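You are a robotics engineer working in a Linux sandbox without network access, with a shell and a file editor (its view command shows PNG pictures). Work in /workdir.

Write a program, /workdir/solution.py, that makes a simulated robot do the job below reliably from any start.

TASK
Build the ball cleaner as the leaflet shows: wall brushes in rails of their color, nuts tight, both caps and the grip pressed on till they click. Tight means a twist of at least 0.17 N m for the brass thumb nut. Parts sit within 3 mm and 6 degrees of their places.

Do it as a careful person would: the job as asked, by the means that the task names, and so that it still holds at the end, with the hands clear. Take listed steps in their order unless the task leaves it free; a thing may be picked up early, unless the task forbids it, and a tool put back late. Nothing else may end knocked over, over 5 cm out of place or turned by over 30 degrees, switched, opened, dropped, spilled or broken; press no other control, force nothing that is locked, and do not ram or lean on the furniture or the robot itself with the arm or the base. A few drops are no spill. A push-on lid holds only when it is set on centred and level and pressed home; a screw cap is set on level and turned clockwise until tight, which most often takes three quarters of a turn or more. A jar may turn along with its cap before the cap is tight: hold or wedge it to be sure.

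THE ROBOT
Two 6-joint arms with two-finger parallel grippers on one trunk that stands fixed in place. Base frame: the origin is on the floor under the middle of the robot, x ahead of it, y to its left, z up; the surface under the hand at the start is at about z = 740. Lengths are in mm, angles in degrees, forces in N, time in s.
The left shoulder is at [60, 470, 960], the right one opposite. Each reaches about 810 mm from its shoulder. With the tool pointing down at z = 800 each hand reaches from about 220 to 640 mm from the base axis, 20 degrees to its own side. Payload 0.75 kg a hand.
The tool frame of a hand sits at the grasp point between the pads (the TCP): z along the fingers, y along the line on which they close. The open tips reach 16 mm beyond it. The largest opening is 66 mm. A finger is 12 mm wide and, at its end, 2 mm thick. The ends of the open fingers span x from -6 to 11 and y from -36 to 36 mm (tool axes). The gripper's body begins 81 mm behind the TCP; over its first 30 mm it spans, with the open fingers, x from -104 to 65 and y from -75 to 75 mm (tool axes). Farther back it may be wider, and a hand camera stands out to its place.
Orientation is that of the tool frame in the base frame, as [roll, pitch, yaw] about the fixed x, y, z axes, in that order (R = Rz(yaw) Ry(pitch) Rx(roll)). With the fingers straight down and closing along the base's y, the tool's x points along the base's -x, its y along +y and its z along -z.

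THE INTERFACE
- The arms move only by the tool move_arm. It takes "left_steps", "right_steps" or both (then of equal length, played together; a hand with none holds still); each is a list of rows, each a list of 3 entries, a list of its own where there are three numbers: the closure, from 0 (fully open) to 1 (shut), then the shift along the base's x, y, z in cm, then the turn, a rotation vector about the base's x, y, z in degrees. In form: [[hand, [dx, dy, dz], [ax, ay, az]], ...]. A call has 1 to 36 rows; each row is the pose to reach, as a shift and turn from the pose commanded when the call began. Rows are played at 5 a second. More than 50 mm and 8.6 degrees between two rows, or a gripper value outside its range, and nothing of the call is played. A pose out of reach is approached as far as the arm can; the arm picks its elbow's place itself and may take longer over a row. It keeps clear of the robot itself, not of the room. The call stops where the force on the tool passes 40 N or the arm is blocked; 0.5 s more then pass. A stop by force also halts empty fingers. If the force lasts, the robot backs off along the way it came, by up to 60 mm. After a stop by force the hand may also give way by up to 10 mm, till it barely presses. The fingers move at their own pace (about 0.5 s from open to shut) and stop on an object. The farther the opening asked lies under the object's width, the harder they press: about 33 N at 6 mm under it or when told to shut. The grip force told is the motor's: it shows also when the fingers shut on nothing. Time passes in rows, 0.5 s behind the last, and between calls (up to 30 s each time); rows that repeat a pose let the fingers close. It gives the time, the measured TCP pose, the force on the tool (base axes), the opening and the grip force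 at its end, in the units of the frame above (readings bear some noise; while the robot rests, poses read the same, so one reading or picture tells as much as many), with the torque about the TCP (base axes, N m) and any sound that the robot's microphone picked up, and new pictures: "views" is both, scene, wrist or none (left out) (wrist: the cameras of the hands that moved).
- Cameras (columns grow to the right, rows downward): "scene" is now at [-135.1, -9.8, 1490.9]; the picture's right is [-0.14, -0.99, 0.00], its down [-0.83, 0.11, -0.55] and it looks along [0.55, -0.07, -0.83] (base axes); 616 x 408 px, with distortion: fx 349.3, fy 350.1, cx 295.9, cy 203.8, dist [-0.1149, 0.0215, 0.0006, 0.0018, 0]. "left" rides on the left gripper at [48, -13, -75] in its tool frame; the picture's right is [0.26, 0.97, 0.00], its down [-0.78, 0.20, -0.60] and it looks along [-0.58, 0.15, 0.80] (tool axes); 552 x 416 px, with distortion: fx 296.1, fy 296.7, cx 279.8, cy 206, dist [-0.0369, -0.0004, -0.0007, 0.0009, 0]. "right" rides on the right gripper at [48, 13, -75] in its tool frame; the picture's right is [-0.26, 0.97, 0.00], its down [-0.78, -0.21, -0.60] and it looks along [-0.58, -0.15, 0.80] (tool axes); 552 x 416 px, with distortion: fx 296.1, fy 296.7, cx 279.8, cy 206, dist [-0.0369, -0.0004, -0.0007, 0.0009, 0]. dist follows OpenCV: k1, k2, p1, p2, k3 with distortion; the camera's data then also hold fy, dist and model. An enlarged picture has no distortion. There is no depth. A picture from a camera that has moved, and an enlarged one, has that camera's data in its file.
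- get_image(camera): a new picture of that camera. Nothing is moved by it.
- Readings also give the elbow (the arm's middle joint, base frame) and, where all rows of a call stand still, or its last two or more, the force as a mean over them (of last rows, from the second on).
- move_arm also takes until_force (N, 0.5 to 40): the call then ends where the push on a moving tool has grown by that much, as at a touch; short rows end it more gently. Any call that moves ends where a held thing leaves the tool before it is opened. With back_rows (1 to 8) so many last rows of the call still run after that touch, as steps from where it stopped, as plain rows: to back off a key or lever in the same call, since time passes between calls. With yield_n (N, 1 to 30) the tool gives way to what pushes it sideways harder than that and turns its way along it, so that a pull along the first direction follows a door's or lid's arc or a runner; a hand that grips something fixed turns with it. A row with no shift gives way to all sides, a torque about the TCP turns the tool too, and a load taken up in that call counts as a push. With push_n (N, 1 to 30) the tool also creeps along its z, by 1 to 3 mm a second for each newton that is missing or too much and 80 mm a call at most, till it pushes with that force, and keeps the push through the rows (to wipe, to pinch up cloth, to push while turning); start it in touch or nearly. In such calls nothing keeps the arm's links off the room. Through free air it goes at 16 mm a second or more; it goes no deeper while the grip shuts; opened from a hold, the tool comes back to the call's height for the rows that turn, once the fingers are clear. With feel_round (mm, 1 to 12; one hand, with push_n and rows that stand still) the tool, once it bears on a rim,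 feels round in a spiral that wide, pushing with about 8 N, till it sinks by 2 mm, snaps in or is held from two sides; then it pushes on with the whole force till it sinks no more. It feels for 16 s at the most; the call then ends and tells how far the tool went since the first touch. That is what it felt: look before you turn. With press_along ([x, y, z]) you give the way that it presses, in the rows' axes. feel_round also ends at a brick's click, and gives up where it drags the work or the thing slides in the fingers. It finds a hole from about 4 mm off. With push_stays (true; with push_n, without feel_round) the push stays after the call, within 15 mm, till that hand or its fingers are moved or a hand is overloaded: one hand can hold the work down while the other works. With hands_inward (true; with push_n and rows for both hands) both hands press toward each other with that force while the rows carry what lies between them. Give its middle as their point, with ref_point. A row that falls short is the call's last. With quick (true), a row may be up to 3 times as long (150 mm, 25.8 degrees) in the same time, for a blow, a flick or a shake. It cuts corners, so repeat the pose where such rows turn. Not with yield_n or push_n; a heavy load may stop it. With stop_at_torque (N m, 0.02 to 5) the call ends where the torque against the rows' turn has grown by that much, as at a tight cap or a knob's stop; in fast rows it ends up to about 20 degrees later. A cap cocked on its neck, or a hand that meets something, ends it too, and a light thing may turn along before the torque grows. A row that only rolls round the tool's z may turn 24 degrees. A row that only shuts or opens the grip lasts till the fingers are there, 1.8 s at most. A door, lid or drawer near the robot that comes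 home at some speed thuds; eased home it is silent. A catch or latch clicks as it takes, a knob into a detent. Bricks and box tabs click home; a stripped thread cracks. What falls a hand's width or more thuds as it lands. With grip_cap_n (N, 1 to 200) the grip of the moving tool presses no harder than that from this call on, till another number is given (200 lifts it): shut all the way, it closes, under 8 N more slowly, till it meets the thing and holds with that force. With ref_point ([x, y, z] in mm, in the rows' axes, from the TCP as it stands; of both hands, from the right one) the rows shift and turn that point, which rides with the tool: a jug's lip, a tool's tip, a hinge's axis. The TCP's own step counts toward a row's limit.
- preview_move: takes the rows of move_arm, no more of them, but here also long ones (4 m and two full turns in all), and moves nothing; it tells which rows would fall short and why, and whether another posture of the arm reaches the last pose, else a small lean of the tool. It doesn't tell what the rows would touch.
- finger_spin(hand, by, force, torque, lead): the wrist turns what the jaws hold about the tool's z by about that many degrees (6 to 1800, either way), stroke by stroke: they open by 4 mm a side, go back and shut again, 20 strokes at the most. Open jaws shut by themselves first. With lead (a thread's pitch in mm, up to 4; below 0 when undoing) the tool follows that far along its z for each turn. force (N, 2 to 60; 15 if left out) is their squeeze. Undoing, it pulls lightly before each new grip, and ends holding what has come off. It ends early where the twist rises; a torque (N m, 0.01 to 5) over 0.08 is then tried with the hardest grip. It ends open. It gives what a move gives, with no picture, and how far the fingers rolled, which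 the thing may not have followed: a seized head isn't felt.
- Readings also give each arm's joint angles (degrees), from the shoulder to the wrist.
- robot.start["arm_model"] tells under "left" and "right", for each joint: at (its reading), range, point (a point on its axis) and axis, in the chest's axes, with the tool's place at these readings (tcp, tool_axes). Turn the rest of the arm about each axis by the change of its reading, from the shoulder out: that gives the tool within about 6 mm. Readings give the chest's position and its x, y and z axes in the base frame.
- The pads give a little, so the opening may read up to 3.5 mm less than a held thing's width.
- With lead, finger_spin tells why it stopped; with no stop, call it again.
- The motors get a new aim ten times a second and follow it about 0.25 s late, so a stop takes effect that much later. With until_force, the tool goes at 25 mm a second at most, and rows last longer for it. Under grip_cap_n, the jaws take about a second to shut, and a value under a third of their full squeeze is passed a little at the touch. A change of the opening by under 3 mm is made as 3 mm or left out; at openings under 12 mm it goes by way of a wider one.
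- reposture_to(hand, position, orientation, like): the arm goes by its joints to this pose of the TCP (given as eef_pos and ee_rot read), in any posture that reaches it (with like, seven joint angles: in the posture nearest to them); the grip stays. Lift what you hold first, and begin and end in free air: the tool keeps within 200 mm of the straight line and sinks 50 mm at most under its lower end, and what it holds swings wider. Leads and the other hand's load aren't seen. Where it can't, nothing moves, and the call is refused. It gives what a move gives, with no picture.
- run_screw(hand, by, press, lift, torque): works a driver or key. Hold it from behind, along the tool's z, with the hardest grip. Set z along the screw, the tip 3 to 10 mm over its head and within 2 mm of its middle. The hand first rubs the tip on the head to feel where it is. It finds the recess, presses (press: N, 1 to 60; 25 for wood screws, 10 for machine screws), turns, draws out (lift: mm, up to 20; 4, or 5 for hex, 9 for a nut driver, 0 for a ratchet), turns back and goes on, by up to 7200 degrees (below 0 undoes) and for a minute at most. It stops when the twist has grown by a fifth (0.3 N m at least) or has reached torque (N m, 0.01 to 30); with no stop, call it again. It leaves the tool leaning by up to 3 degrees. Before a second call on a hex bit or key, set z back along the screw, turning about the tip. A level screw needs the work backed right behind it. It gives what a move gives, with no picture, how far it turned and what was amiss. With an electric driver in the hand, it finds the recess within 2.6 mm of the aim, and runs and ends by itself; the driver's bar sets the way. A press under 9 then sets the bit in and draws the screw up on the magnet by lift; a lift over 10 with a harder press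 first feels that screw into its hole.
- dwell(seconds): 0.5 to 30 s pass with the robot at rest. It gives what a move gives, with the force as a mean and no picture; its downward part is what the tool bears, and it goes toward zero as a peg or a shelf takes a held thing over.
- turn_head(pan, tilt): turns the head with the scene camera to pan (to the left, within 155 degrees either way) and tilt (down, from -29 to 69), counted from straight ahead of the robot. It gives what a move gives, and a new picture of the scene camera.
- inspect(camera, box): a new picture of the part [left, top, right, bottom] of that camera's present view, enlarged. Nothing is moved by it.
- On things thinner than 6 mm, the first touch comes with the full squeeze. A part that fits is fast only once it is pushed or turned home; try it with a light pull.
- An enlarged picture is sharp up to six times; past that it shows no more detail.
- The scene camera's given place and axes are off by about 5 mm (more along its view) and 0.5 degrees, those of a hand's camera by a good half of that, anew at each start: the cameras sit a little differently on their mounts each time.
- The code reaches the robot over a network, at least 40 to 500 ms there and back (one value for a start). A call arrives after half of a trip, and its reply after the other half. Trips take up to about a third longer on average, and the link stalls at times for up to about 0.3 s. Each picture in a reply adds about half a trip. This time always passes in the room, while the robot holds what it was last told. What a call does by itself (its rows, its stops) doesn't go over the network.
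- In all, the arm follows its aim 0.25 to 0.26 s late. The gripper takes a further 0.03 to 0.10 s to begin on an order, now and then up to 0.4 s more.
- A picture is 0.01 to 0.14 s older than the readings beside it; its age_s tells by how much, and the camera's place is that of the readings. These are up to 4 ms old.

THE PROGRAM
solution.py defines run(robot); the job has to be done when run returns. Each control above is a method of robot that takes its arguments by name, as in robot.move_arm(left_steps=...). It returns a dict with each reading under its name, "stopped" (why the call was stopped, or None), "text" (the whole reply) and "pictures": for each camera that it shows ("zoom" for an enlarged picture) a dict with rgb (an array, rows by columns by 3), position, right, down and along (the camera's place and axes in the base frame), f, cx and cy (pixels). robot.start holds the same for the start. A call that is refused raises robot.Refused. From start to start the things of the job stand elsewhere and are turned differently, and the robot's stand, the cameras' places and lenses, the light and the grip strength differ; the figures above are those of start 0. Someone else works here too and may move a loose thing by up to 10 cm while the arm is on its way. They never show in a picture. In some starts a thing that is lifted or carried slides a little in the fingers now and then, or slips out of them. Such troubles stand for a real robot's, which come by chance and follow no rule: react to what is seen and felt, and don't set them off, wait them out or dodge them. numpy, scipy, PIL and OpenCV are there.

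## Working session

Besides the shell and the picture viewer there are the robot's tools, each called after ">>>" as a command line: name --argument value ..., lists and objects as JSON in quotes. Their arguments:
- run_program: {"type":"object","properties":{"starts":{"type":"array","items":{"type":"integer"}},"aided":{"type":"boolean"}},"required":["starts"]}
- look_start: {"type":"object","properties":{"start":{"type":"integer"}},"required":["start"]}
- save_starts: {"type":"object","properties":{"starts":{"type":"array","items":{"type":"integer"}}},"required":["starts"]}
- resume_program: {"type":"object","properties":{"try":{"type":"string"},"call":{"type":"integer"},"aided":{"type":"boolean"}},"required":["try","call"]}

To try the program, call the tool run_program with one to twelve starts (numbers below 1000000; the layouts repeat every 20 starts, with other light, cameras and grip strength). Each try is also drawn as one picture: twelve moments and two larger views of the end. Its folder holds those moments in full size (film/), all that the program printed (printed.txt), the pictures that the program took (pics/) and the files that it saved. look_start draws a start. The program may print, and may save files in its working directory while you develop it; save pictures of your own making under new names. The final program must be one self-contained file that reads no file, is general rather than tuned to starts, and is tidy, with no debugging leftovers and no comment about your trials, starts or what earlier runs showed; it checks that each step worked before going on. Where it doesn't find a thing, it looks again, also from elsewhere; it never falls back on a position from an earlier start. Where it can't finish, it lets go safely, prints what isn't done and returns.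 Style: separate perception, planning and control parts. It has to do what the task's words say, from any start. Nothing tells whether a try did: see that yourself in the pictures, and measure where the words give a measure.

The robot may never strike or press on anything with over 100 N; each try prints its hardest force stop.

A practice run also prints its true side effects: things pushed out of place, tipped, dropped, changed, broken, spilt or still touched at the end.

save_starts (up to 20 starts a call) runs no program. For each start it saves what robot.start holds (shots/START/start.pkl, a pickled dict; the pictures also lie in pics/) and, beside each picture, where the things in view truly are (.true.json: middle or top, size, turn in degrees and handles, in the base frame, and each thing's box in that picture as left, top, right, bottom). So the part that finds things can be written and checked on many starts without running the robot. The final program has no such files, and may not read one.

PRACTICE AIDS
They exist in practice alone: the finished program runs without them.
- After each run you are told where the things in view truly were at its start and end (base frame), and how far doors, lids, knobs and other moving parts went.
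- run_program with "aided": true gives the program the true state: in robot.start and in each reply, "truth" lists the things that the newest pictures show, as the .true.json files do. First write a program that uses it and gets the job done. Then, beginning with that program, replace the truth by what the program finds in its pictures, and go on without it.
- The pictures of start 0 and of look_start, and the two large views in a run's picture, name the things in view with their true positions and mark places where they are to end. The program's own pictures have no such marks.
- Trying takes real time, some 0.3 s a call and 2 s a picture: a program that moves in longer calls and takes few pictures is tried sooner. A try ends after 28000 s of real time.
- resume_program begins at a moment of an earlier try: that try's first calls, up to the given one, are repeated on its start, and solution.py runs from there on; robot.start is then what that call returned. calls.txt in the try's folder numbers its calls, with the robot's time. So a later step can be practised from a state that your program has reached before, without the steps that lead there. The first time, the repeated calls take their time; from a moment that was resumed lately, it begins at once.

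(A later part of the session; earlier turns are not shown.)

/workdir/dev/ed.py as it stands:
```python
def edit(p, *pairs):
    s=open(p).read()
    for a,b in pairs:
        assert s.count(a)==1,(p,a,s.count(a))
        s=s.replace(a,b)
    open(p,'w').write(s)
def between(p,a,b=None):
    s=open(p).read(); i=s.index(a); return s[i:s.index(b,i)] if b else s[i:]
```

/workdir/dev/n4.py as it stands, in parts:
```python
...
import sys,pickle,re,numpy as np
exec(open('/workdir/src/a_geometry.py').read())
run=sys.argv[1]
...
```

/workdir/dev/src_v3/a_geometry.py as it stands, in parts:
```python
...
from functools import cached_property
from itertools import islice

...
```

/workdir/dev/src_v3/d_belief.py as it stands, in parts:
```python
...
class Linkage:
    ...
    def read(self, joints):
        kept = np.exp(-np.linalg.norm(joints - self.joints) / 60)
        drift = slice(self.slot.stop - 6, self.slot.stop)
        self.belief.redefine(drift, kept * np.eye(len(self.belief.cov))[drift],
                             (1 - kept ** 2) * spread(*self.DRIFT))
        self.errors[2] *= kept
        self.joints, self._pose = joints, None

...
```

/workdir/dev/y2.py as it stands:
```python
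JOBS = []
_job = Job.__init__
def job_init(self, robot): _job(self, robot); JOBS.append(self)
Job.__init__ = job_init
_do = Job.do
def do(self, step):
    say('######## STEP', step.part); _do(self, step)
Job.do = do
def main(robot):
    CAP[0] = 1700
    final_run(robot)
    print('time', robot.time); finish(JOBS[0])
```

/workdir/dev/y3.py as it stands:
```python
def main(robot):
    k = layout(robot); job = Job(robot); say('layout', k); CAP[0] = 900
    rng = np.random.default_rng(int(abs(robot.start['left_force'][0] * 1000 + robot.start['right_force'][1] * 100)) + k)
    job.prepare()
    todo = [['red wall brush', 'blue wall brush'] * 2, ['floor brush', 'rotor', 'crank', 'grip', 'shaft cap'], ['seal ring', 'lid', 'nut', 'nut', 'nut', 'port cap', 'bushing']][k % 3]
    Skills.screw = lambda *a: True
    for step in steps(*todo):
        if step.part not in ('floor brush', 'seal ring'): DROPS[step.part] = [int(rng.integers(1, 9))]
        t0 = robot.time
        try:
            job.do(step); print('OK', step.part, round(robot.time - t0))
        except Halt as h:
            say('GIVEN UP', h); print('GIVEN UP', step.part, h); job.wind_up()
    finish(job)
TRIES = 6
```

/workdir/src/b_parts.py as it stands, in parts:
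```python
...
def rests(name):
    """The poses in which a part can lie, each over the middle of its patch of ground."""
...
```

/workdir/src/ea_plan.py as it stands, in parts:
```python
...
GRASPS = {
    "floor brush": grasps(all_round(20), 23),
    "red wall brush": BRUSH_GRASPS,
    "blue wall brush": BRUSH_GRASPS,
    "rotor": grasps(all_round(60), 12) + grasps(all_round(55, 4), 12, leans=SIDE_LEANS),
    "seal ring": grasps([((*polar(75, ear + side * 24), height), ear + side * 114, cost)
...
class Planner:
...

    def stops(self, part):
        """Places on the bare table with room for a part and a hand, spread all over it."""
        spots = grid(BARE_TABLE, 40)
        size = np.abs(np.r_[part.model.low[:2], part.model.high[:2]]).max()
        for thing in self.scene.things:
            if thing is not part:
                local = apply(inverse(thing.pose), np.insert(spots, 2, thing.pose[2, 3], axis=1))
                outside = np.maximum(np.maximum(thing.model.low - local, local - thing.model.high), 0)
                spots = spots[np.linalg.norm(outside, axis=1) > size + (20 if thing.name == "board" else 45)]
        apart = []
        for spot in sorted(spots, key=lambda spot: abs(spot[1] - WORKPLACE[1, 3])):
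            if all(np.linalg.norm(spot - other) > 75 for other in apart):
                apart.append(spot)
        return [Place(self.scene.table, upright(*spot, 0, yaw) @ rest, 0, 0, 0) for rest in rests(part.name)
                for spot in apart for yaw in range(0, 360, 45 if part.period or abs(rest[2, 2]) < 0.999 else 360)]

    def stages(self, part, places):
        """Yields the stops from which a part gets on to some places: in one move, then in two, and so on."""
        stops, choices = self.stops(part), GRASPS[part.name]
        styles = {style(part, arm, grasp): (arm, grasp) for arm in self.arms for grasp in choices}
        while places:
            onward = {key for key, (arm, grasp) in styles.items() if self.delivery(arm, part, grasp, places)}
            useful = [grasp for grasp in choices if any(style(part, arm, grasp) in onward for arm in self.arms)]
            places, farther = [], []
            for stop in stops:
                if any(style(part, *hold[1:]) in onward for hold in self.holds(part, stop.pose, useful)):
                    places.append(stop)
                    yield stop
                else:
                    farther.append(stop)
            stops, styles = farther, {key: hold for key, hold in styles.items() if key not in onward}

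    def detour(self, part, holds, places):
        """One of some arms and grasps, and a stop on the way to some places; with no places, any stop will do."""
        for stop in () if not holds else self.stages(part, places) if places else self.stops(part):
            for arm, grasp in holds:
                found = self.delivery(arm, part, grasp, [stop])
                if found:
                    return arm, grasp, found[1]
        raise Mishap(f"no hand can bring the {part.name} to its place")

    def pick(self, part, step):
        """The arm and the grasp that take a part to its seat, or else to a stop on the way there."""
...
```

```bash
cd /workdir; cat > /tmp/e.py <<'EOF'
exec(open('dev/ed.py').read())
P='src/ea_plan.py'
edit(P,
 ('''    def stops(self, part):
        """Places on the bare table with room for a part and a hand, spread all over it."""''','''    def stops(self, part, poses):
        """Places all over the bare table with room for a hand and for a part in one of some poses."""'''),
 ('for rest in rests(part.name)\n                for spot in apart','for rest in poses\n                for spot in apart'),
 ('stops, choices = self.stops(part), GRASPS','stops, choices = self.stops(part, rests(part.name)), GRASPS'),
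 (between(P,'        """One of some arms and grasps, and a stop on','            for arm, grasp in holds:'),
  '''        """One of some arms and grasps, and a stop on the way to some places; with no places, any stop will do.

        A wall brush that gets nowhere from its back is stood on end, from where it tips onto its bristles.
        """
        on_end = self.stops(part, [np.eye(4)])
        stops = chain(self.stages(part, places), on_end, self.stages(part, on_end)) if places \\
            else self.stops(part, rests(part.name))
        for stop in stops if holds else ():
'''))
edit('src/a_geometry.py',('from itertools import islice','from itertools import chain, islice'))
EOF
python3 /tmp/e.py; grep -n "chain\b" src/*.py | grep -v "self.chain\|arm.chain" ; ./build.sh dev/y3.py; (timeout 500 python3 dev/mock.py dev/y3.py 0 | tail -12 > /tmp/o1.txt &);  timeout 500 python3 dev/mock.py dev/y2.py 1 | tail -12; python3 dev/p1.py "(290,-36,5)" "(283,-33,4)" "(296,-40,8)"; sleep 20; cat /tmp/o1.txt
```

```text
src/a_geometry.py:7:from itertools import chain, islice
src/d_belief.py:198:    def __init__(self, belief, chain, joints):
src/ea_plan.py:279:        stops = chain(self.stages(part, places), on_end, self.stages(part, on_end)) if places \
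The ball cleaner is built.
time 825.6999999999996
robot time 826 cpu 18
290 -36 5 l15 l15 r34 r0 l0 l18 l34 l18 l18 l0 l0 r0 r34 (r0) r18 (r0) r0 (l0) r0 (r0) l0 r0 r0 (r0) r0 (r0)
283 -33 4 l15 l15 r34 r0 l0 l18 l34 l18 l18 l0 l0 r0 r34 (r0) r18 (r0) r0 (l0) r0 (r0) l0 r0 r0 (r0) r0 (r0)
296 -40 8 l15 l15 r34 r0 l0 l18 l34 l18 l18 l0 l0 r0 r34 (r0) r18 (r0) r0 (l0) r0 (r0) l10 r0 r0 (r0) r0 (r0)
Trouble: the red wall brush was let go.
OK red wall brush 81
Trouble: the blue wall brush was let go.
OK blue wall brush 57
Trouble: the red wall brush was let go.
OK red wall brush 80
Trouble: the blue wall brush was let go.
OK blue wall brush 90
robot time 344 cpu 36
```

>>> run_program --starts '[100,101,102,103,104,105,106,107,108,109,110,111]' --aided true

```text
start 100: the program ran to its end; ended at 345 s after 215 calls; force stops 0; side effects: bw left is still touched; picture: runs/023_start100/film.png
truly, at the start (base frame, mm): ball cleaner tub middle [515.0, 11.0, 791.0], turned -94.0 degrees; round floor brush middle [605.0, 362.0, 761.0], turned -90.0 degrees; red wall brush middle [460.0, 185.0, 779.0], turned -90.0 degrees; red wall brush middle [600.0, 185.0, 779.0], turned -90.0 degrees; blue wall brush middle [530.0, 185.0, 779.0], turned -90.0 degrees; blue wall brush middle [670.0, 185.0, 779.0], turned -90.0 degrees; paddle rotor middle [473.0, 291.0, 793.0], turned -30.0 degrees; seal ring middle [615.0, 362.0, 763.0], turned -90.0 degrees; teal bushing middle [472.0, 405.0, 758.0], turned -90.0 degrees; ball cleaner lid middle [615.0, -342.0, 769.0], turned -90.0 degrees; crank arm middle [465.0, -274.0, 767.0], turned -90.0 degrees; brass thumb nut middle [675.0, -155.0, 757.0], turned -90.0 degrees; brass thumb nut middle [610.0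, -155.0, 757.0], turned -90.0 degrees; brass thumb nut middle [545.0, -155.0, 757.0], turned -90.0 degrees; green port cap middle [472.0, -168.0, 755.0], turned -90.0 degrees; black shaft cap middle [530.0, -218.0, 757.0], turned -90.0 degrees
truly, at the end (base frame, mm): ball cleaner tub middle [292.0, -42.0, 791.0], turned -84.0 degrees; round floor brush middle [605.0, 362.0, 761.0], turned -90.0 degrees; red wall brush middle [335.0, -79.0, 786.0], turned -129.0 degrees; red wall brush middle [245.0, -6.0, 786.0], turned 51.0 degrees; blue wall brush middle [495.0, 222.0, 758.0], turned -97.0 degrees; blue wall brush middle [639.0, 187.0, 763.0], turned -18.0 degrees; paddle rotor middle [472.0, 292.0, 793.0], turned -30.0 degrees; seal ring middle [615.0, 362.0, 763.0], turned -90.0 degrees; teal bushing middle [472.0, 406.0, 758.0], turned -90.0 degrees; ball cleaner lid middle [615.0, -342.0, 769.0], turned -90.0 degrees; crank arm middle [465.0, -274.0, 767.0], turned -90.0 degrees; brass thumb nut middle [675.0, -155.0, 757.0], turned -90.0 degrees; brass thumb nut middle [610.0, -155.0, 757.0], turned -90.0 degrees; brass thumb nut middle [545.0, -155.0, 757.0], turned -90.0 degrees; green port cap middle [472.0, -168.0, 755.0], turned -90.0 degrees; black shaft cap middle [530.0, -218.0, 757.0], turned -90.0 degrees
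Trouble: the red wall brush was let go.
OK red wall brush 71
Trouble: the blue wall brush was let go.
Trouble: no hand can bring the blue wall brush to its place.
Trouble: no hand can bring the blue wall brush to its place.
Trouble: no hand can bring the blue wall brush to its place.
Trouble: no hand can bring the blue wall brush to its place.
Trouble: no hand can bring the blue wall brush to its place.
GIVEN UP blue wall brush no hand can bring the blue wall brush to its place
Trouble: the red wall brush was let go.
OK red wall brush 73
Trouble: the blue wall brush was let go.
Trouble: something is in the way.
Trouble: move_arm was refused: row 1 steps farther than a row can; nothing moved.
Trouble: move_arm was refused: row 1 steps farther than a row can; nothing moved.
Trouble: move_arm was refused: row 1 steps farther than a row can; nothing moved.
Trouble: move_arm was refused: row 1 steps farther than a row can; nothing moved.
GIVEN UP blue wall brush move_arm was refused: row 1 steps farther than a row can; nothing moved
Trouble: move_arm was refused: row 1 steps farther than a row can; nothing moved.
Trouble: move_arm was refused: row 1 steps farther than a row can; nothing moved.
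Trouble: move_arm was refused: row 1 steps farther than a row can; nothing moved.
~~~~~~~~~~~~~~~^^^^^^^^^^^^^^^^^^^
  File "solution.py", line 2375, in follow
    r = _follow(self, ways, speed, free)
  File "solution.py", line 1758, in follow
    stopped = self.play(tracks)
  File "solution.py", line 1744, in play
    reply = self.call("move_arm", **{f"{arm.side}_steps": arm.rows(aims[first:last])
                                     for arm, aims in tracks.items()}, **limits)
  File "solution.py", line 1729, in call
    raise Mishap(f"{control} was refused: {refusal}") from refusal
<run_path>.Mishap: move_arm was refused: row 1 steps farther than a row can; nothing moved

start 101: the program ran to its end; ended at 875 s after 682 calls; force stops 0; side effects: none; picture: runs/023_start101/film.png
truly, at the start (base frame, mm): ball cleaner tub middle [493.0, 20.0, 791.0], turned -96.0 degrees; round floor brush middle [605.0, 362.0, 761.0], turned -90.0 degrees; red wall brush middle [460.0, 185.0, 779.0], turned -90.0 degrees; red wall brush middle [600.0, 185.0, 779.0], turned -90.0 degrees; blue wall brush middle [530.0, 185.0, 779.0], turned -90.0 degrees; blue wall brush middle [670.0, 185.0, 779.0], turned -90.0 degrees; paddle rotor middle [473.0, 291.0, 793.0], turned -30.0 degrees; seal ring middle [615.0, 362.0, 763.0], turned -90.0 degrees; teal bushing middle [472.0, 405.0, 758.0], turned -90.0 degrees; ball cleaner lid middle [615.0, -342.0, 769.0], turned -90.0 degrees; crank arm middle [465.0, -275.0, 767.0], turned -90.0 degrees; brass thumb nut middle [675.0, -155.0, 757.0], turned -90.0 degrees; brass thumb nut middle [610.0, -155.0, 757.0], turned -90.0 degrees; brass thumb nut middle [545.0, -155.0, 757.0], turned -90.0 degrees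; green port cap middle [472.0, -168.0, 755.0], turned -90.0 degrees; black shaft cap middle [530.0, -218.0, 757.0], turned -90.0 degrees
truly, at the end (base frame, mm): ball cleaner tub middle [289.0, -38.0, 791.0], turned -84.0 degrees; round floor brush middle [605.0, 362.0, 761.0], turned -90.0 degrees; red wall brush middle [460.0, 185.0, 779.0], turned -90.0 degrees; red wall brush middle [600.0, 185.0, 779.0], turned -90.0 degrees; blue wall brush middle [530.0, 185.0, 779.0], turned -90.0 degrees; blue wall brush middle [670.0, 185.0, 779.0], turned -90.0 degrees; paddle rotor middle [473.0, 291.0, 793.0], turned -30.0 degrees; seal ring middle [298.0, -38.0, 820.0], turned -84.0 degrees; teal bushing middle [287.0, -37.0, 832.0], turned 138.0 degrees; ball cleaner lid middle [297.0, -36.0, 831.0], turned -84.0 degrees; crank arm middle [463.0, -275.0, 767.0], turned -90.0 degrees; brass thumb nut middle [374.0, -29.0, 843.0], turned 112.0 degrees; brass thumb nut middle [265.0, -124.0, 843.0], turned 151.0 degrees; brass thumb nut middle [248.0, 41.0, 843.0], turned 88.0 degrees; green port cap middle [372.0, -201.0, 746.0], turned -132.0 degrees; black shaft cap middle [529.0, -219.0, 757.0], turned -90.0 degrees
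OK seal ring 30
Trouble: the lid was let go.
OK lid 51
Trouble: the nut was let go.
OK nut 55
Trouble: the nut was let go.
OK nut 55
Trouble: the nut was let go.
OK nut 57
Trouble: the port cap was let go.
Trouble: the port cap does not go in.
Trouble: the port cap does not go in.
Trouble: the port cap does not go in.
Trouble: the port cap does not go in.
Trouble: the port cap does not go in.
GIVEN UP port cap the port cap does not go in
Trouble: the bushing was let go.
OK bushing 141

start 102: the program ran to its end; ended at 636 s after 475 calls; force stops 0; side effects: none; picture: runs/023_start102/film.png
truly, at the start (base frame, mm): ball cleaner tub middle [500.0, -2.0, 791.0], turned -90.0 degrees; round floor brush middle [589.0, 373.0, 761.0], turned -89.0 degrees; red wall brush middle [448.0, 192.0, 779.0], turned -89.0 degrees; red wall brush middle [588.0, 196.0, 779.0], turned -89.0 degrees; blue wall brush middle [518.0, 194.0, 779.0], turned -89.0 degrees; blue wall brush middle [658.0, 198.0, 779.0], turned -89.0 degrees; paddle rotor middle [459.0, 299.0, 793.0], turned -29.0 degrees; seal ring middle [599.0, 373.0, 763.0], turned -89.0 degrees; teal bushing middle [455.0, 412.0, 758.0], turned -89.0 degrees; ball cleaner lid middle [615.0, -342.0, 769.0], turned -90.0 degrees; crank arm middle [465.0, -275.0, 767.0], turned -90.0 degrees; brass thumb nut middle [675.0, -155.0, 757.0], turned -90.0 degrees; brass thumb nut middle [610.0, -155.0, 757.0], turned -90.0 degrees; brass thumb nut middle [545.0, -155.0, 757.0], turned -90.0 degrees; green port cap middle [472.0, -168.0, 755.0], turned -90.0 degrees; black shaft cap middle [530.0, -218.0, 757.0], turned -90.0 degrees
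truly, at the end (base frame, mm): ball cleaner tub middle [286.0, -41.0, 791.0], turned -85.0 degrees; round floor brush middle [589.0, 373.0, 761.0], turned -89.0 degrees; red wall brush middle [448.0, 192.0, 779.0], turned -89.0 degrees; red wall brush middle [588.0, 196.0, 779.0], turned -89.0 degrees; blue wall brush middle [518.0, 194.0, 779.0], turned -89.0 degrees; blue wall brush middle [658.0, 198.0, 779.0], turned -89.0 degrees; paddle rotor middle [459.0, 299.0, 793.0], turned -29.0 degrees; seal ring middle [294.0, -41.0, 820.0], turned -85.0 degrees; teal bushing middle [284.0, -42.0, 832.0], turned 140.0 degrees; ball cleaner lid middle [293.0, -41.0, 831.0], turned -85.0 degrees; crank arm middle [464.0, -275.0, 767.0], turned -90.0 degrees; brass thumb nut middle [371.0, -33.0, 843.0], turned -29.0 degrees; brass thumb nut middle [261.0, -126.0, 843.0], turned -128.0 degrees; brass thumb nut middle [514.0, -141.0, 759.0], turned -85.0 degrees; green port cap middle [237.0, -46.0, 839.0], turned -53.0 degrees; black shaft cap middle [529.0, -218.0, 757.0], turned -90.0 degrees
OK seal ring 28
Trouble: the lid was let go.
OK lid 80
Trouble: the nut was let go.
Trouble: the nut is not where it was.
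OK nut 67
Trouble: the nut was let go.
Trouble: the nut slipped out of the fingers.
Trouble: no hand can bring the nut to its place.
Trouble: no hand can bring the nut to its place.
Trouble: the nut is not where it was.
Trouble: no hand can bring the nut to its place.
GIVEN UP nut no hand can bring the nut to its place
Trouble: the nut was let go.
Trouble: no hand can bring the nut to its place.
Trouble: no hand can bring the nut to its place.
Trouble: no hand can bring the nut to its place.
Trouble: no hand can bring the nut to its place.
OK nut 95
Trouble: the port cap was let go.
OK port cap 57
Trouble: the bushing was let go.
OK bushing 60

start 103: the program ran to its end; ended at 687 s after 386 calls; force stops 0; side effects: none; picture: runs/023_start103/film.png
truly, at the start (base frame, mm): ball cleaner tub middle [478.0, 12.0, 791.0], turned -92.0 degrees; round floor brush middle [602.0, 363.0, 761.0], turned -90.0 degrees; red wall brush middle [458.0, 186.0, 779.0], turned -90.0 degrees; red wall brush middle [598.0, 186.0, 779.0], turned -90.0 degrees; blue wall brush middle [528.0, 186.0, 779.0], turned -90.0 degrees; blue wall brush middle [668.0, 186.0, 779.0], turned -90.0 degrees; paddle rotor middle [471.0, 292.0, 793.0], turned -30.0 degrees; seal ring middle [613.0, 363.0, 763.0], turned -90.0 degrees; teal bushing middle [469.0, 406.0, 758.0], turned -90.0 degrees; ball cleaner lid middle [615.0, -342.0, 769.0], turned -90.0 degrees; crank arm middle [465.0, -275.0, 767.0], turned -90.0 degrees; brass thumb nut middle [675.0, -155.0, 757.0], turned -90.0 degrees; brass thumb nut middle [610.0, -155.0, 757.0], turned -90.0 degrees; brass thumb nut middle [545.0, -155.0, 757.0], turned -90.0 degrees; green port cap middle [472.0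, -168.0, 755.0], turned -90.0 degrees; black shaft cap middle [530.0, -218.0, 757.0], turned -90.0 degrees
truly, at the end (base frame, mm): ball cleaner tub middle [296.0, -43.0, 791.0], turned -89.0 degrees; round floor brush middle [600.0, 364.0, 761.0], turned -91.0 degrees; red wall brush middle [486.0, 29.0, 748.0], turned -41.0 degrees; red wall brush middle [252.0, -3.0, 786.0], turned 46.0 degrees; blue wall brush middle [489.0, -79.0, 748.0], turned -1.0 degrees; blue wall brush middle [333.0, -2.0, 786.0], turned -44.0 degrees; paddle rotor middle [468.0, 294.0, 793.0], turned -30.0 degrees; seal ring middle [610.0, 364.0, 763.0], turned -90.0 degrees; teal bushing middle [468.0, 408.0, 758.0], turned -90.0 degrees; ball cleaner lid middle [615.0, -342.0, 769.0], turned -90.0 degrees; crank arm middle [465.0, -275.0, 767.0], turned -90.0 degrees; brass thumb nut middle [675.0, -155.0, 757.0], turned -90.0 degrees; brass thumb nut middle [610.0, -155.0, 757.0], turned -90.0 degrees; brass thumb nut middle [545.0, -155.0, 757.0], turned -90.0 degrees; green port cap middle [472.0, -168.0, 755.0], turned -90.0 degrees; black shaft cap middle [530.0, -218.0, 757.0], turned -90.0 degrees
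Trouble: the red wall brush was let go.
OK red wall brush 67
Trouble: the blue wall brush was let go.
OK blue wall brush 69
Trouble: the red wall brush was let go.
Trouble: the red wall brush slipped out of the fingers.
Trouble: no hand can bring the red wall brush to its place.
Trouble: no hand can bring the red wall brush to its place.
Trouble: no hand can bring the red wall brush to its place.
Trouble: no hand can bring the red wall brush to its place.
GIVEN UP red wall brush no hand can bring the red wall brush to its place
Trouble: the blue wall brush was let go.
Trouble: the blue wall brush is not where it was.
Trouble: the blue wall brush is not where it was.
Trouble: the blue wall brush is not where it was.
Trouble: the fingers missed the blue wall brush.
Trouble: the blue wall brush is not where it was.
GIVEN UP blue wall brush the blue wall brush is not where it was

start 104: the program ran to its end; ended at 601 s after 383 calls; force stops 0; side effects: none; picture: runs/023_start104/film.png
truly, at the start (base frame, mm): ball cleaner tub middle [488.0, -1.0, 791.0], turned -93.0 degrees; round floor brush middle [598.0, 347.0, 761.0], turned -91.0 degrees; red wall brush middle [451.0, 172.0, 779.0], turned -91.0 degrees; red wall brush middle [591.0, 170.0, 779.0], turned -91.0 degrees; blue wall brush middle [521.0, 171.0, 779.0], turned -91.0 degrees; blue wall brush middle [661.0, 170.0, 779.0], turned -91.0 degrees; paddle rotor middle [465.0, 278.0, 793.0], turned -31.0 degrees; seal ring middle [608.0, 347.0, 763.0], turned -91.0 degrees; teal bushing middle [465.0, 392.0, 758.0], turned -91.0 degrees; ball cleaner lid middle [615.0, -342.0, 769.0], turned -90.0 degrees; crank arm middle [465.0, -274.0, 767.0], turned -90.0 degrees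; brass thumb nut middle [675.0, -155.0, 757.0], turned -90.0 degrees; brass thumb nut middle [610.0, -155.0, 757.0], turned -90.0 degrees; brass thumb nut middle [545.0, -155.0, 757.0], turned -90.0 degrees; green port cap middle [472.0, -168.0, 755.0], turned -90.0 degrees; black shaft cap middle [530.0, -218.0, 757.0], turned -90.0 degrees
truly, at the end (base frame, mm): ball cleaner tub middle [294.0, -36.0, 791.0], turned -83.0 degrees; round floor brush middle [597.0, 348.0, 761.0], turned -91.0 degrees; red wall brush middle [246.0, 0.0, 786.0], turned 52.0 degrees; red wall brush middle [338.0, -71.0, 786.0], turned 52.0 degrees; blue wall brush middle [327.0, 9.0, 786.0], turned 142.0 degrees; blue wall brush middle [246.0, 123.0, 748.0], turned 90.0 degrees; paddle rotor middle [464.0, 279.0, 793.0], turned -31.0 degrees; seal ring middle [607.0, 347.0, 763.0], turned -91.0 degrees; teal bushing middle [465.0, 393.0, 758.0], turned -91.0 degrees; ball cleaner lid middle [615.0, -342.0, 769.0], turned -90.0 degrees; crank arm middle [465.0, -274.0, 767.0], turned -90.0 degrees; brass thumb nut middle [675.0, -155.0, 757.0], turned -90.0 degrees; brass thumb nut middle [610.0, -155.0, 757.0], turned -90.0 degrees; brass thumb nut middle [545.0, -155.0, 757.0], turned -90.0 degrees; green port cap middle [472.0, -168.0, 755.0], turned -90.0 degrees; black shaft cap middle [530.0, -218.0, 757.0], turned -90.0 degrees
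Trouble: the red wall brush was let go.
Trouble: the red wall brush does not go in.
Trouble: no hand can bring the red wall brush to its place.
Trouble: no hand can bring the red wall brush to its place.
Trouble: no hand can bring the red wall brush to its place.
Trouble: no hand can bring the red wall brush to its place.
GIVEN UP red wall brush no hand can bring the red wall brush to its place
Trouble: the blue wall brush was let go.
Trouble: a move was stopped: out of reach.
Trouble: a move was stopped: out of reach.
Trouble: a move was stopped: out of reach.
Trouble: a move was stopped: out of reach.
Trouble: a move was stopped: out of reach.
GIVEN UP blue wall brush a move was stopped: out of reach
Trouble: the red wall brush was let go.
OK red wall brush 58
Trouble: the blue wall brush was let go.
OK blue wall brush 103

start 105: the program ran to its end; ended at 901 s after 494 calls; force stops 0; side effects: none; picture: runs/023_start105/film.png
truly, at the start (base frame, mm): ball cleaner tub middle [509.0, -1.0, 791.0], turned -93.0 degrees; round floor brush middle [605.0, 362.0, 761.0], turned -90.0 degrees; red wall brush middle [460.0, 185.0, 779.0], turned -90.0 degrees; red wall brush middle [600.0, 185.0, 779.0], turned -90.0 degrees; blue wall brush middle [530.0, 185.0, 779.0], turned -90.0 degrees; blue wall brush middle [670.0, 185.0, 779.0], turned -90.0 degrees; paddle rotor middle [473.0, 291.0, 793.0], turned -30.0 degrees; seal ring middle [615.0, 362.0, 763.0], turned -90.0 degrees; teal bushing middle [472.0, 405.0, 758.0], turned -90.0 degrees; ball cleaner lid middle [615.0, -342.0, 769.0], turned -90.0 degrees; crank arm middle [465.0, -275.0, 767.0], turned -90.0 degrees; brass thumb nut middle [675.0, -155.0, 757.0], turned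 -90.0 degrees; brass thumb nut middle [610.0, -155.0, 757.0], turned -90.0 degrees; brass thumb nut middle [545.0, -155.0, 757.0], turned -90.0 degrees; green port cap middle [472.0, -168.0, 755.0], turned -90.0 degrees; black shaft cap middle [530.0, -218.0, 757.0], turned -90.0 degrees
truly, at the end (base frame, mm): ball cleaner tub middle [298.0, -39.0, 791.0], turned -85.0 degrees; round floor brush middle [605.0, 362.0, 761.0], turned -90.0 degrees; red wall brush middle [460.0, 185.0, 779.0], turned -90.0 degrees; red wall brush middle [600.0, 185.0, 779.0], turned -90.0 degrees; blue wall brush middle [530.0, 185.0, 779.0], turned -90.0 degrees; blue wall brush middle [670.0, 185.0, 779.0], turned -90.0 degrees; paddle rotor middle [473.0, 291.0, 793.0], turned -30.0 degrees; seal ring middle [257.0, 195.0, 742.0], turned 16.0 degrees; teal bushing middle [472.0, 405.0, 758.0], turned -90.0 degrees; ball cleaner lid middle [306.0, -39.0, 826.0], turned -85.0 degrees; crank arm middle [463.0, -276.0, 767.0], turned -90.0 degrees; brass thumb nut middle [486.0, -36.0, 748.0], turned -75.0 degrees; brass thumb nut middle [513.0, -186.0, 757.0], turned 2.0 degrees; green port cap middle [470.0, -169.0, 755.0], turned -90.0 degrees; black shaft cap middle [528.0, -219.0, 757.0], turned -90.0 degrees; red crank grip middle [468.0, -391.0, 769.0], turned -90.0 degrees
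Trouble: the fingers missed the seal ring.
Trouble: the seal ring is not where it was.
Trouble: the seal ring slipped out of the fingers.
Trouble: the fingers missed the seal ring.
Trouble: the fingers missed the seal ring.
Trouble: the fingers missed the seal ring.
GIVEN UP seal ring the fingers missed the seal ring
Trouble: the lid was let go.
OK lid 70
Trouble: the nut was let go.
Trouble: the nut is not where it was.
Trouble: the nut is not where it was.
Trouble: the nut is not where it was.
Trouble: no hand can bring the nut to its place.
Trouble: the nut does not go in.
GIVEN UP nut the nut does not go in
Trouble: the nut is not where it was.
Trouble: the nut was let go.

start 106: the program ran to its end; ended at 368 s after 230 calls; force stops 0; side effects: none; picture: runs/023_start106/film.png
truly, at the start (base frame, mm): ball cleaner tub middle [519.0, 9.0, 791.0], turned -90.0 degrees; round floor brush middle [605.0, 362.0, 761.0], turned -90.0 degrees; red wall brush middle [460.0, 185.0, 779.0], turned -90.0 degrees; red wall brush middle [600.0, 185.0, 779.0], turned -90.0 degrees; blue wall brush middle [530.0, 185.0, 779.0], turned -90.0 degrees; blue wall brush middle [670.0, 185.0, 779.0], turned -90.0 degrees; paddle rotor middle [473.0, 291.0, 793.0], turned -30.0 degrees; seal ring middle [615.0, 362.0, 763.0], turned -90.0 degrees; teal bushing middle [472.0, 405.0, 758.0], turned -90.0 degrees; ball cleaner lid middle [615.0, -342.0, 769.0], turned -90.0 degrees; crank arm middle [465.0, -275.0, 767.0], turned -90.0 degrees; brass thumb nut middle [675.0, -155.0, 757.0], turned -90.0 degrees; brass thumb nut middle [610.0, -155.0, 757.0], turned -90.0 degrees; brass thumb nut middle [545.0, -155.0, 757.0], turned -90.0 degrees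; green port cap middle [472.0, -168.0, 755.0], turned -90.0 degrees; black shaft cap middle [530.0, -218.0, 757.0], turned -90.0 degrees
truly, at the end (base frame, mm): ball cleaner tub middle [281.0, -33.0, 791.0], turned -87.0 degrees; round floor brush middle [604.0, 363.0, 761.0], turned -90.0 degrees; red wall brush middle [387.0, 173.0, 748.0], turned 48.0 degrees; red wall brush middle [593.0, 130.0, 759.0], turned -160.0 degrees; blue wall brush middle [317.0, 10.0, 786.0], turned -41.0 degrees; blue wall brush middle [673.0, 31.0, 748.0], turned -11.0 degrees; paddle rotor middle [472.0, 294.0, 793.0], turned -30.0 degrees; seal ring middle [614.0, 363.0, 763.0], turned -90.0 degrees; teal bushing middle [471.0, 407.0, 758.0], turned -90.0 degrees; ball cleaner lid middle [615.0, -342.0, 769.0], turned -90.0 degrees; crank arm middle [465.0, -275.0, 767.0], turned -90.0 degrees; brass thumb nut middle [675.0, -155.0, 757.0], turned -90.0 degrees; brass thumb nut middle [610.0, -155.0, 757.0], turned -90.0 degrees; brass thumb nut middle [545.0, -155.0, 757.0], turned -90.0 degrees; green port cap middle [472.0, -168.0, 755.0], turned -90.0 degrees; black shaft cap middle [530.0, -218.0, 757.0], turned -90.0 degrees
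Trouble: the red wall brush was let go.
Trouble: no hand can bring the red wall brush to its place.
Trouble: no hand can bring the red wall brush to its place.
Trouble: no hand can bring the red wall brush to its place.
Trouble: no hand can bring the red wall brush to its place.
Trouble: no hand can bring the red wall brush to its place.
GIVEN UP red wall brush no hand can bring the red wall brush to its place
Trouble: the blue wall brush was let go.
Trouble: no hand can bring the blue wall brush to its place.
Trouble: no hand can bring the blue wall brush to its place.
Trouble: no hand can bring the blue wall brush to its place.
Trouble: no hand can bring the blue wall brush to its place.
Trouble: no hand can bring the blue wall brush to its place.
GIVEN UP blue wall brush no hand can bring the blue wall brush to its place
Trouble: the red wall brush was let go.
Trouble: no hand can bring the red wall brush to its place.
Trouble: no hand can bring the red wall brush to its place.
Trouble: no hand can bring the red wall brush to its place.
Trouble: no hand can bring the red wall brush to its place.
Trouble: no hand can bring the red wall brush to its place.
GIVEN UP red wall brush no hand can bring the red wall brush to its place
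Trouble: the blue wall brush was let go.
OK blue wall brush 73

start 107: the program ran to its end; ended at 784 s after 598 calls; force stops 0; side effects: bw nut on the floor; picture: runs/023_start107/film.png
truly, at the start (base frame, mm): ball cleaner tub middle [519.0, 3.0, 791.0], turned -82.0 degrees; round floor brush middle [605.0, 362.0, 761.0], turned -90.0 degrees; red wall brush middle [460.0, 185.0, 779.0], turned -90.0 degrees; red wall brush middle [600.0, 185.0, 779.0], turned -90.0 degrees; blue wall brush middle [530.0, 185.0, 779.0], turned -90.0 degrees; blue wall brush middle [670.0, 185.0, 779.0], turned -90.0 degrees; paddle rotor middle [473.0, 291.0, 793.0], turned -30.0 degrees; seal ring middle [615.0, 362.0, 763.0], turned -90.0 degrees; teal bushing middle [472.0, 405.0, 758.0], turned -90.0 degrees; ball cleaner lid middle [615.0, -342.0, 769.0], turned -90.0 degrees; crank arm middle [465.0, -275.0, 767.0], turned -90.0 degrees; brass thumb nut middle [675.0, -155.0, 757.0], turned -90.0 degrees; brass thumb nut middle [610.0, -155.0, 757.0], turned -90.0 degrees; brass thumb nut middle [545.0, -155.0, 757.0], turned -90.0 degrees; green port cap middle [472.0, -168.0, 755.0], turned -90.0 degrees; black shaft cap middle [530.0, -218.0, 757.0], turned -90.0 degrees
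truly, at the end (base frame, mm): ball cleaner tub middle [283.0, -36.0, 791.0], turned -85.0 degrees; round floor brush middle [604.0, 362.0, 761.0], turned -90.0 degrees; red wall brush middle [459.0, 186.0, 779.0], turned -90.0 degrees; red wall brush middle [599.0, 185.0, 779.0], turned -90.0 degrees; blue wall brush middle [529.0, 186.0, 779.0], turned -90.0 degrees; blue wall brush middle [669.0, 185.0, 779.0], turned -90.0 degrees; paddle rotor middle [472.0, 292.0, 793.0], turned -30.0 degrees; seal ring middle [291.0, -35.0, 820.0], turned -85.0 degrees; teal bushing middle [281.0, -37.0, 832.0], turned 121.0 degrees; ball cleaner lid middle [291.0, -36.0, 831.0], turned -85.0 degrees; crank arm middle [463.0, -276.0, 767.0], turned -90.0 degrees; brass thumb nut middle [258.0, -122.0, 843.0], turned -139.0 degrees; brass thumb nut middle [243.0, 43.0, 843.0], turned -48.0 degrees; green port cap middle [235.0, -40.0, 840.0], turned -66.0 degrees; black shaft cap middle [528.0, -219.0, 757.0], turned -90.0 degrees; red crank grip middle [468.0, -391.0, 769.0], turned -90.0 degrees
OK seal ring 31
Trouble: the lid was let go.
OK lid 96
Trouble: the nut was let go.
OK nut 55
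Trouble: the nut was let go.
Trouble: the nut does not sit right.
Trouble: the nut does not sit right.
Trouble: the nut is not where it was.
OK nut 342
Trouble: the nut was let go.
OK nut 55
Trouble: the port cap was let go.
OK port cap 52
Trouble: the bushing was let go.
OK bushing 63

start 108: the program ran to its end; ended at 801 s after 570 calls; force stops 0; side effects: none; picture: runs/023_start108/film.png
truly, at the start (base frame, mm): ball cleaner tub middle [530.0, 9.0, 791.0], turned -89.0 degrees; round floor brush middle [605.0, 362.0, 761.0], turned -90.0 degrees; red wall brush middle [460.0, 185.0, 779.0], turned -90.0 degrees; red wall brush middle [600.0, 185.0, 779.0], turned -90.0 degrees; blue wall brush middle [530.0, 185.0, 779.0], turned -90.0 degrees; blue wall brush middle [670.0, 185.0, 779.0], turned -90.0 degrees; paddle rotor middle [473.0, 291.0, 793.0], turned -30.0 degrees; seal ring middle [615.0, 362.0, 763.0], turned -90.0 degrees; teal bushing middle [472.0, 405.0, 758.0], turned -90.0 degrees; ball cleaner lid middle [615.0, -342.0, 769.0], turned -90.0 degrees; crank arm middle [465.0, -275.0, 767.0], turned -90.0 degrees; brass thumb nut middle [675.0, -155.0, 757.0], turned -90.0 degrees; brass thumb nut middle [610.0, -155.0, 757.0], turned -90.0 degrees; brass thumb nut middle [545.0, -155.0, 757.0], turned -90.0 degrees; green port cap middle [472.0, -168.0, 755.0], turned -90.0 degrees; black shaft cap middle [530.0, -218.0, 757.0], turned -90.0 degrees
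truly, at the end (base frame, mm): ball cleaner tub middle [286.0, -38.0, 791.0], turned -82.0 degrees; round floor brush middle [284.0, -38.0, 768.0], turned -141.0 degrees; red wall brush middle [458.0, 185.0, 779.0], turned -90.0 degrees; red wall brush middle [598.0, 186.0, 779.0], turned -90.0 degrees; blue wall brush middle [528.0, 185.0, 779.0], turned -90.0 degrees; blue wall brush middle [668.0, 186.0, 779.0], turned -90.0 degrees; paddle rotor middle [274.0, -40.0, 824.0], turned -82.0 degrees; seal ring middle [613.0, 362.0, 763.0], turned -90.0 degrees; teal bushing middle [470.0, 405.0, 758.0], turned -90.0 degrees; ball cleaner lid middle [615.0, -342.0, 769.0], turned -90.0 degrees; crank arm middle [386.0, -188.0, 758.0], turned -97.0 degrees; brass thumb nut middle [674.0, -155.0, 757.0], turned -90.0 degrees; brass thumb nut middle [610.0, -155.0, 757.0], turned -90.0 degrees; brass thumb nut middle [545.0, -155.0, 757.0], turned -90.0 degrees; green port cap middle [472.0, -168.0, 755.0], turned -90.0 degrees; black shaft cap middle [457.0, -40.0, 748.0], turned -110.0 degrees
OK floor brush 37
Trouble: the rotor was let go.
OK rotor 73
Trouble: the crank was let go.
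Trouble: no hand can bring the crank to its place.
Trouble: no hand can bring the crank to its place.
Trouble: no hand can bring the crank to its place.
Trouble: no hand can bring the crank to its place.
Trouble: no hand can bring the crank to its place.
GIVEN UP crank no hand can bring the crank to its place
Trouble: the crank is not in sight.
Trouble: the crank is not in sight.
Trouble: the crank is not in sight.
Trouble: the crank is not in sight.
Trouble: the crank is not in sight.
Trouble: the crank is not in sight.
GIVEN UP grip the crank is not in sight
Trouble: the shaft cap was let go.
Trouble: the shaft cap does not go in.
Trouble: the shaft cap does not go in.
Trouble: the shaft cap does not go in.
Trouble: the shaft cap does not go in.
Trouble: the shaft cap does not go in.
GIVEN UP shaft cap the shaft cap does not go in

start 109: the program ran to its end; ended at 923 s after 494 calls; force stops 0; side effects: none; picture: runs/023_start109/film.png
truly, at the start (base frame, mm): ball cleaner tub middle [479.0, 21.0, 791.0], turned -90.0 degrees; round floor brush middle [605.0, 362.0, 761.0], turned -90.0 degrees; red wall brush middle [460.0, 185.0, 779.0], turned -90.0 degrees; red wall brush middle [600.0, 185.0, 779.0], turned -90.0 degrees; blue wall brush middle [530.0, 185.0, 779.0], turned -90.0 degrees; blue wall brush middle [670.0, 185.0, 779.0], turned -90.0 degrees; paddle rotor middle [473.0, 291.0, 793.0], turned -30.0 degrees; seal ring middle [615.0, 362.0, 763.0], turned -90.0 degrees; teal bushing middle [472.0, 405.0, 758.0], turned -90.0 degrees; ball cleaner lid middle [615.0, -342.0, 769.0], turned -90.0 degrees; crank arm middle [465.0, -274.0, 767.0], turned -90.0 degrees; brass thumb nut middle [675.0, -155.0, 757.0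], turned -90.0 degrees; brass thumb nut middle [610.0, -155.0, 757.0], turned -90.0 degrees; brass thumb nut middle [545.0, -155.0, 757.0], turned -90.0 degrees; green port cap middle [472.0, -168.0, 755.0], turned -90.0 degrees; black shaft cap middle [530.0, -218.0, 757.0], turned -90.0 degrees
truly, at the end (base frame, mm): ball cleaner tub middle [281.0, -39.0, 791.0], turned -84.0 degrees; round floor brush middle [605.0, 363.0, 761.0], turned -90.0 degrees; red wall brush middle [234.0, -3.0, 786.0], turned 51.0 degrees; red wall brush middle [324.0, -76.0, 786.0], turned -129.0 degrees; blue wall brush middle [243.0, -84.0, 786.0], turned 141.0 degrees; blue wall brush middle [668.0, 191.0, 782.0], turned -91.0 degrees; paddle rotor middle [473.0, 292.0, 793.0], turned -24.0 degrees; seal ring middle [615.0, 363.0, 763.0], turned -90.0 degrees; teal bushing middle [472.0, 406.0, 758.0], turned -90.0 degrees; ball cleaner lid middle [615.0, -342.0, 769.0], turned -90.0 degrees; crank arm middle [465.0, -274.0, 767.0], turned -90.0 degrees; brass thumb nut middle [675.0, -155.0, 757.0], turned -90.0 degrees; brass thumb nut middle [610.0, -155.0, 757.0], turned -90.0 degrees; brass thumb nut middle [545.0, -155.0, 757.0], turned -90.0 degrees; green port cap middle [472.0, -168.0, 755.0], turned -90.0 degrees; black shaft cap middle [530.0, -218.0, 757.0], turned -90.0 degrees
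Trouble: the red wall brush was let go.
OK red wall brush 94
Trouble: the blue wall brush was let go.
Trouble: the blue wall brush is not where it was.
OK blue wall brush 153
Trouble: the red wall brush was let go.
OK red wall brush 60
Trouble: no hand can bring the blue wall brush to its place.
Trouble: no hand can bring the blue wall brush to its place.
Trouble: the blue wall brush is not where it was.
Trouble: no hand can bring the blue wall brush to its place.

start 110: the program ran to its end; ended at 627 s after 313 calls; force stops 0; side effects: none; picture: runs/023_start110/film.png
truly, at the start (base frame, mm): ball cleaner tub middle [543.0, 1.0, 791.0], turned -87.0 degrees; round floor brush middle [598.0, 347.0, 761.0], turned -92.0 degrees; red wall brush middle [447.0, 174.0, 779.0], turned -92.0 degrees; red wall brush middle [587.0, 170.0, 779.0], turned -92.0 degrees; blue wall brush middle [517.0, 172.0, 779.0], turned -92.0 degrees; blue wall brush middle [657.0, 168.0, 779.0], turned -92.0 degrees; paddle rotor middle [463.0, 280.0, 793.0], turned -32.0 degrees; seal ring middle [608.0, 347.0, 763.0], turned -92.0 degrees; teal bushing middle [466.0, 394.0, 758.0], turned -92.0 degrees; ball cleaner lid middle [615.0, -342.0, 769.0], turned -90.0 degrees; crank arm middle [465.0, -275.0, 767.0], turned -90.0 degrees; brass thumb nut middle [675.0, -155.0, 757.0], turned -90.0 degrees; brass thumb nut middle [610.0, -155.0, 757.0], turned -90.0 degrees; brass thumb nut middle [545.0, -155.0, 757.0], turned -90.0 degrees; green port cap middle [472.0, -168.0, 755.0], turned -90.0 degrees; black shaft cap middle [530.0, -218.0, 757.0], turned -90.0 degrees
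truly, at the end (base frame, mm): ball cleaner tub middle [293.0, -39.0, 791.0], turned -86.0 degrees; round floor brush middle [597.0, 347.0, 761.0], turned -92.0 degrees; red wall brush middle [447.0, 175.0, 779.0], turned -92.0 degrees; red wall brush middle [451.0, 32.0, 748.0], turned -177.0 degrees; blue wall brush middle [426.0, -30.0, 748.0], turned 61.0 degrees; blue wall brush middle [586.0, 99.0, 748.0], turned 49.0 degrees; paddle rotor middle [463.0, 281.0, 793.0], turned -32.0 degrees; seal ring middle [608.0, 347.0, 763.0], turned -92.0 degrees; teal bushing middle [466.0, 394.0, 758.0], turned -92.0 degrees; ball cleaner lid middle [615.0, -342.0, 769.0], turned -90.0 degrees; crank arm middle [465.0, -275.0, 767.0], turned -90.0 degrees; brass thumb nut middle [675.0, -155.0, 757.0], turned -90.0 degrees; brass thumb nut middle [610.0, -155.0, 757.0], turned -90.0 degrees; brass thumb nut middle [545.0, -155.0, 757.0], turned -90.0 degrees; green port cap middle [472.0, -168.0, 755.0], turned -90.0 degrees; black shaft cap middle [530.0, -218.0, 757.0], turned -90.0 degrees
Trouble: the red wall brush was let go.
Trouble: a move was stopped: out of reach.
Trouble: a move was stopped: out of reach.
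Trouble: a move was stopped: out of reach.
Trouble: a move was stopped: out of reach.
Trouble: a move was stopped: out of reach.
GIVEN UP red wall brush a move was stopped: out of reach
Trouble: the blue wall brush was let go.
Trouble: no hand can bring the blue wall brush to its place.
Trouble: no hand can bring the blue wall brush to its place.
Trouble: no hand can bring the blue wall brush to its place.
Trouble: no hand can bring the blue wall brush to its place.
Trouble: no hand can bring the blue wall brush to its place.
GIVEN UP blue wall brush no hand can bring the blue wall brush to its place
Trouble: a move was stopped: out of reach.
Trouble: a move was stopped: out of reach.
Trouble: a move was stopped: out of reach.
Trouble: a move was stopped: out of reach.
Trouble: a move was stopped: out of reach.
Trouble: a move was stopped: out of reach.
GIVEN UP red wall brush a move was stopped: out of reach
Trouble: the blue wall brush was let go.
Trouble: no hand can bring the blue wall brush to its place.
Trouble: no hand can bring the blue wall brush to its place.
Trouble: no hand can bring the blue wall brush to its place.
Trouble: no hand can bring the blue wall brush to its place.
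Trouble: no hand can bring the blue wall brush to its place.
GIVEN UP blue wall brush no hand can bring the blue wall brush to its place

start 111: the program ran to its end; ended at 479 s after 293 calls; force stops 0; side effects: none; picture: runs/023_start111/film.png
truly, at the start (base frame, mm): ball cleaner tub middle [531.0, -4.0, 791.0], turned -91.0 degrees; round floor brush middle [589.0, 373.0, 761.0], turned -89.0 degrees; red wall brush middle [448.0, 193.0, 779.0], turned -89.0 degrees; red wall brush middle [588.0, 196.0, 779.0], turned -89.0 degrees; blue wall brush middle [518.0, 195.0, 779.0], turned -89.0 degrees; blue wall brush middle [658.0, 198.0, 779.0], turned -89.0 degrees; paddle rotor middle [459.0, 300.0, 793.0], turned -29.0 degrees; seal ring middle [600.0, 373.0, 763.0], turned -89.0 degrees; teal bushing middle [456.0, 413.0, 758.0], turned -89.0 degrees; ball cleaner lid middle [615.0, -342.0, 769.0], turned -90.0 degrees; crank arm middle [465.0, -275.0, 767.0], turned -90.0 degrees; brass thumb nut middle [675.0, -155.0, 757.0], turned -90.0 degrees; brass thumb nut middle [610.0, -155.0, 757.0], turned -90.0 degrees; brass thumb nut middle [545.0, -155.0, 757.0], turned -90.0 degrees; green port cap middle [472.0, -168.0, 755.0], turned -90.0 degrees; black shaft cap middle [530.0, -218.0, 757.0], turned -90.0 degrees
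truly, at the end (base frame, mm): ball cleaner tub middle [296.0, -38.0, 791.0], turned -85.0 degrees; round floor brush middle [588.0, 374.0, 761.0], turned -89.0 degrees; red wall brush middle [393.0, 181.0, 748.0], turned 6.0 degrees; red wall brush middle [250.0, -1.0, 786.0], turned 50.0 degrees; blue wall brush middle [257.0, -82.0, 786.0], turned -40.0 degrees; blue wall brush middle [331.0, 6.0, 786.0], turned 139.0 degrees; paddle rotor middle [457.0, 301.0, 793.0], turned -29.0 degrees; seal ring middle [598.0, 374.0, 763.0], turned -89.0 degrees; teal bushing middle [455.0, 415.0, 758.0], turned -89.0 degrees; ball cleaner lid middle [615.0, -342.0, 769.0], turned -90.0 degrees; crank arm middle [465.0, -275.0, 767.0], turned -90.0 degrees; brass thumb nut middle [675.0, -155.0, 757.0], turned -90.0 degrees; brass thumb nut middle [610.0, -155.0, 757.0], turned -90.0 degrees; brass thumb nut middle [545.0, -155.0, 757.0], turned -90.0 degrees; green port cap middle [472.0, -168.0, 755.0], turned -90.0 degrees; black shaft cap middle [530.0, -218.0, 757.0], turned -90.0 degrees
Trouble: the red wall brush was let go.
OK red wall brush 65
Trouble: the blue wall brush was let go.
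OK blue wall brush 102
Trouble: the red wall brush was let go.
Trouble: no hand can bring the red wall brush to its place.
Trouble: no hand can bring the red wall brush to its place.
Trouble: no hand can bring the red wall brush to its place.
Trouble: no hand can bring the red wall brush to its place.
Trouble: no hand can bring the red wall brush to its place.
GIVEN UP red wall brush no hand can bring the red wall brush to its place
Trouble: the blue wall brush was let go.
OK blue wall brush 133
```

```bash
cd /workdir; sed -n '/STEP seal/,/STEP lid/p' runs/023_start105/say.txt | grep -v "fit scene\|move [lr] by.*w 6[56]" | cut -c1-210 | head -75
```

```text
(no output)
```

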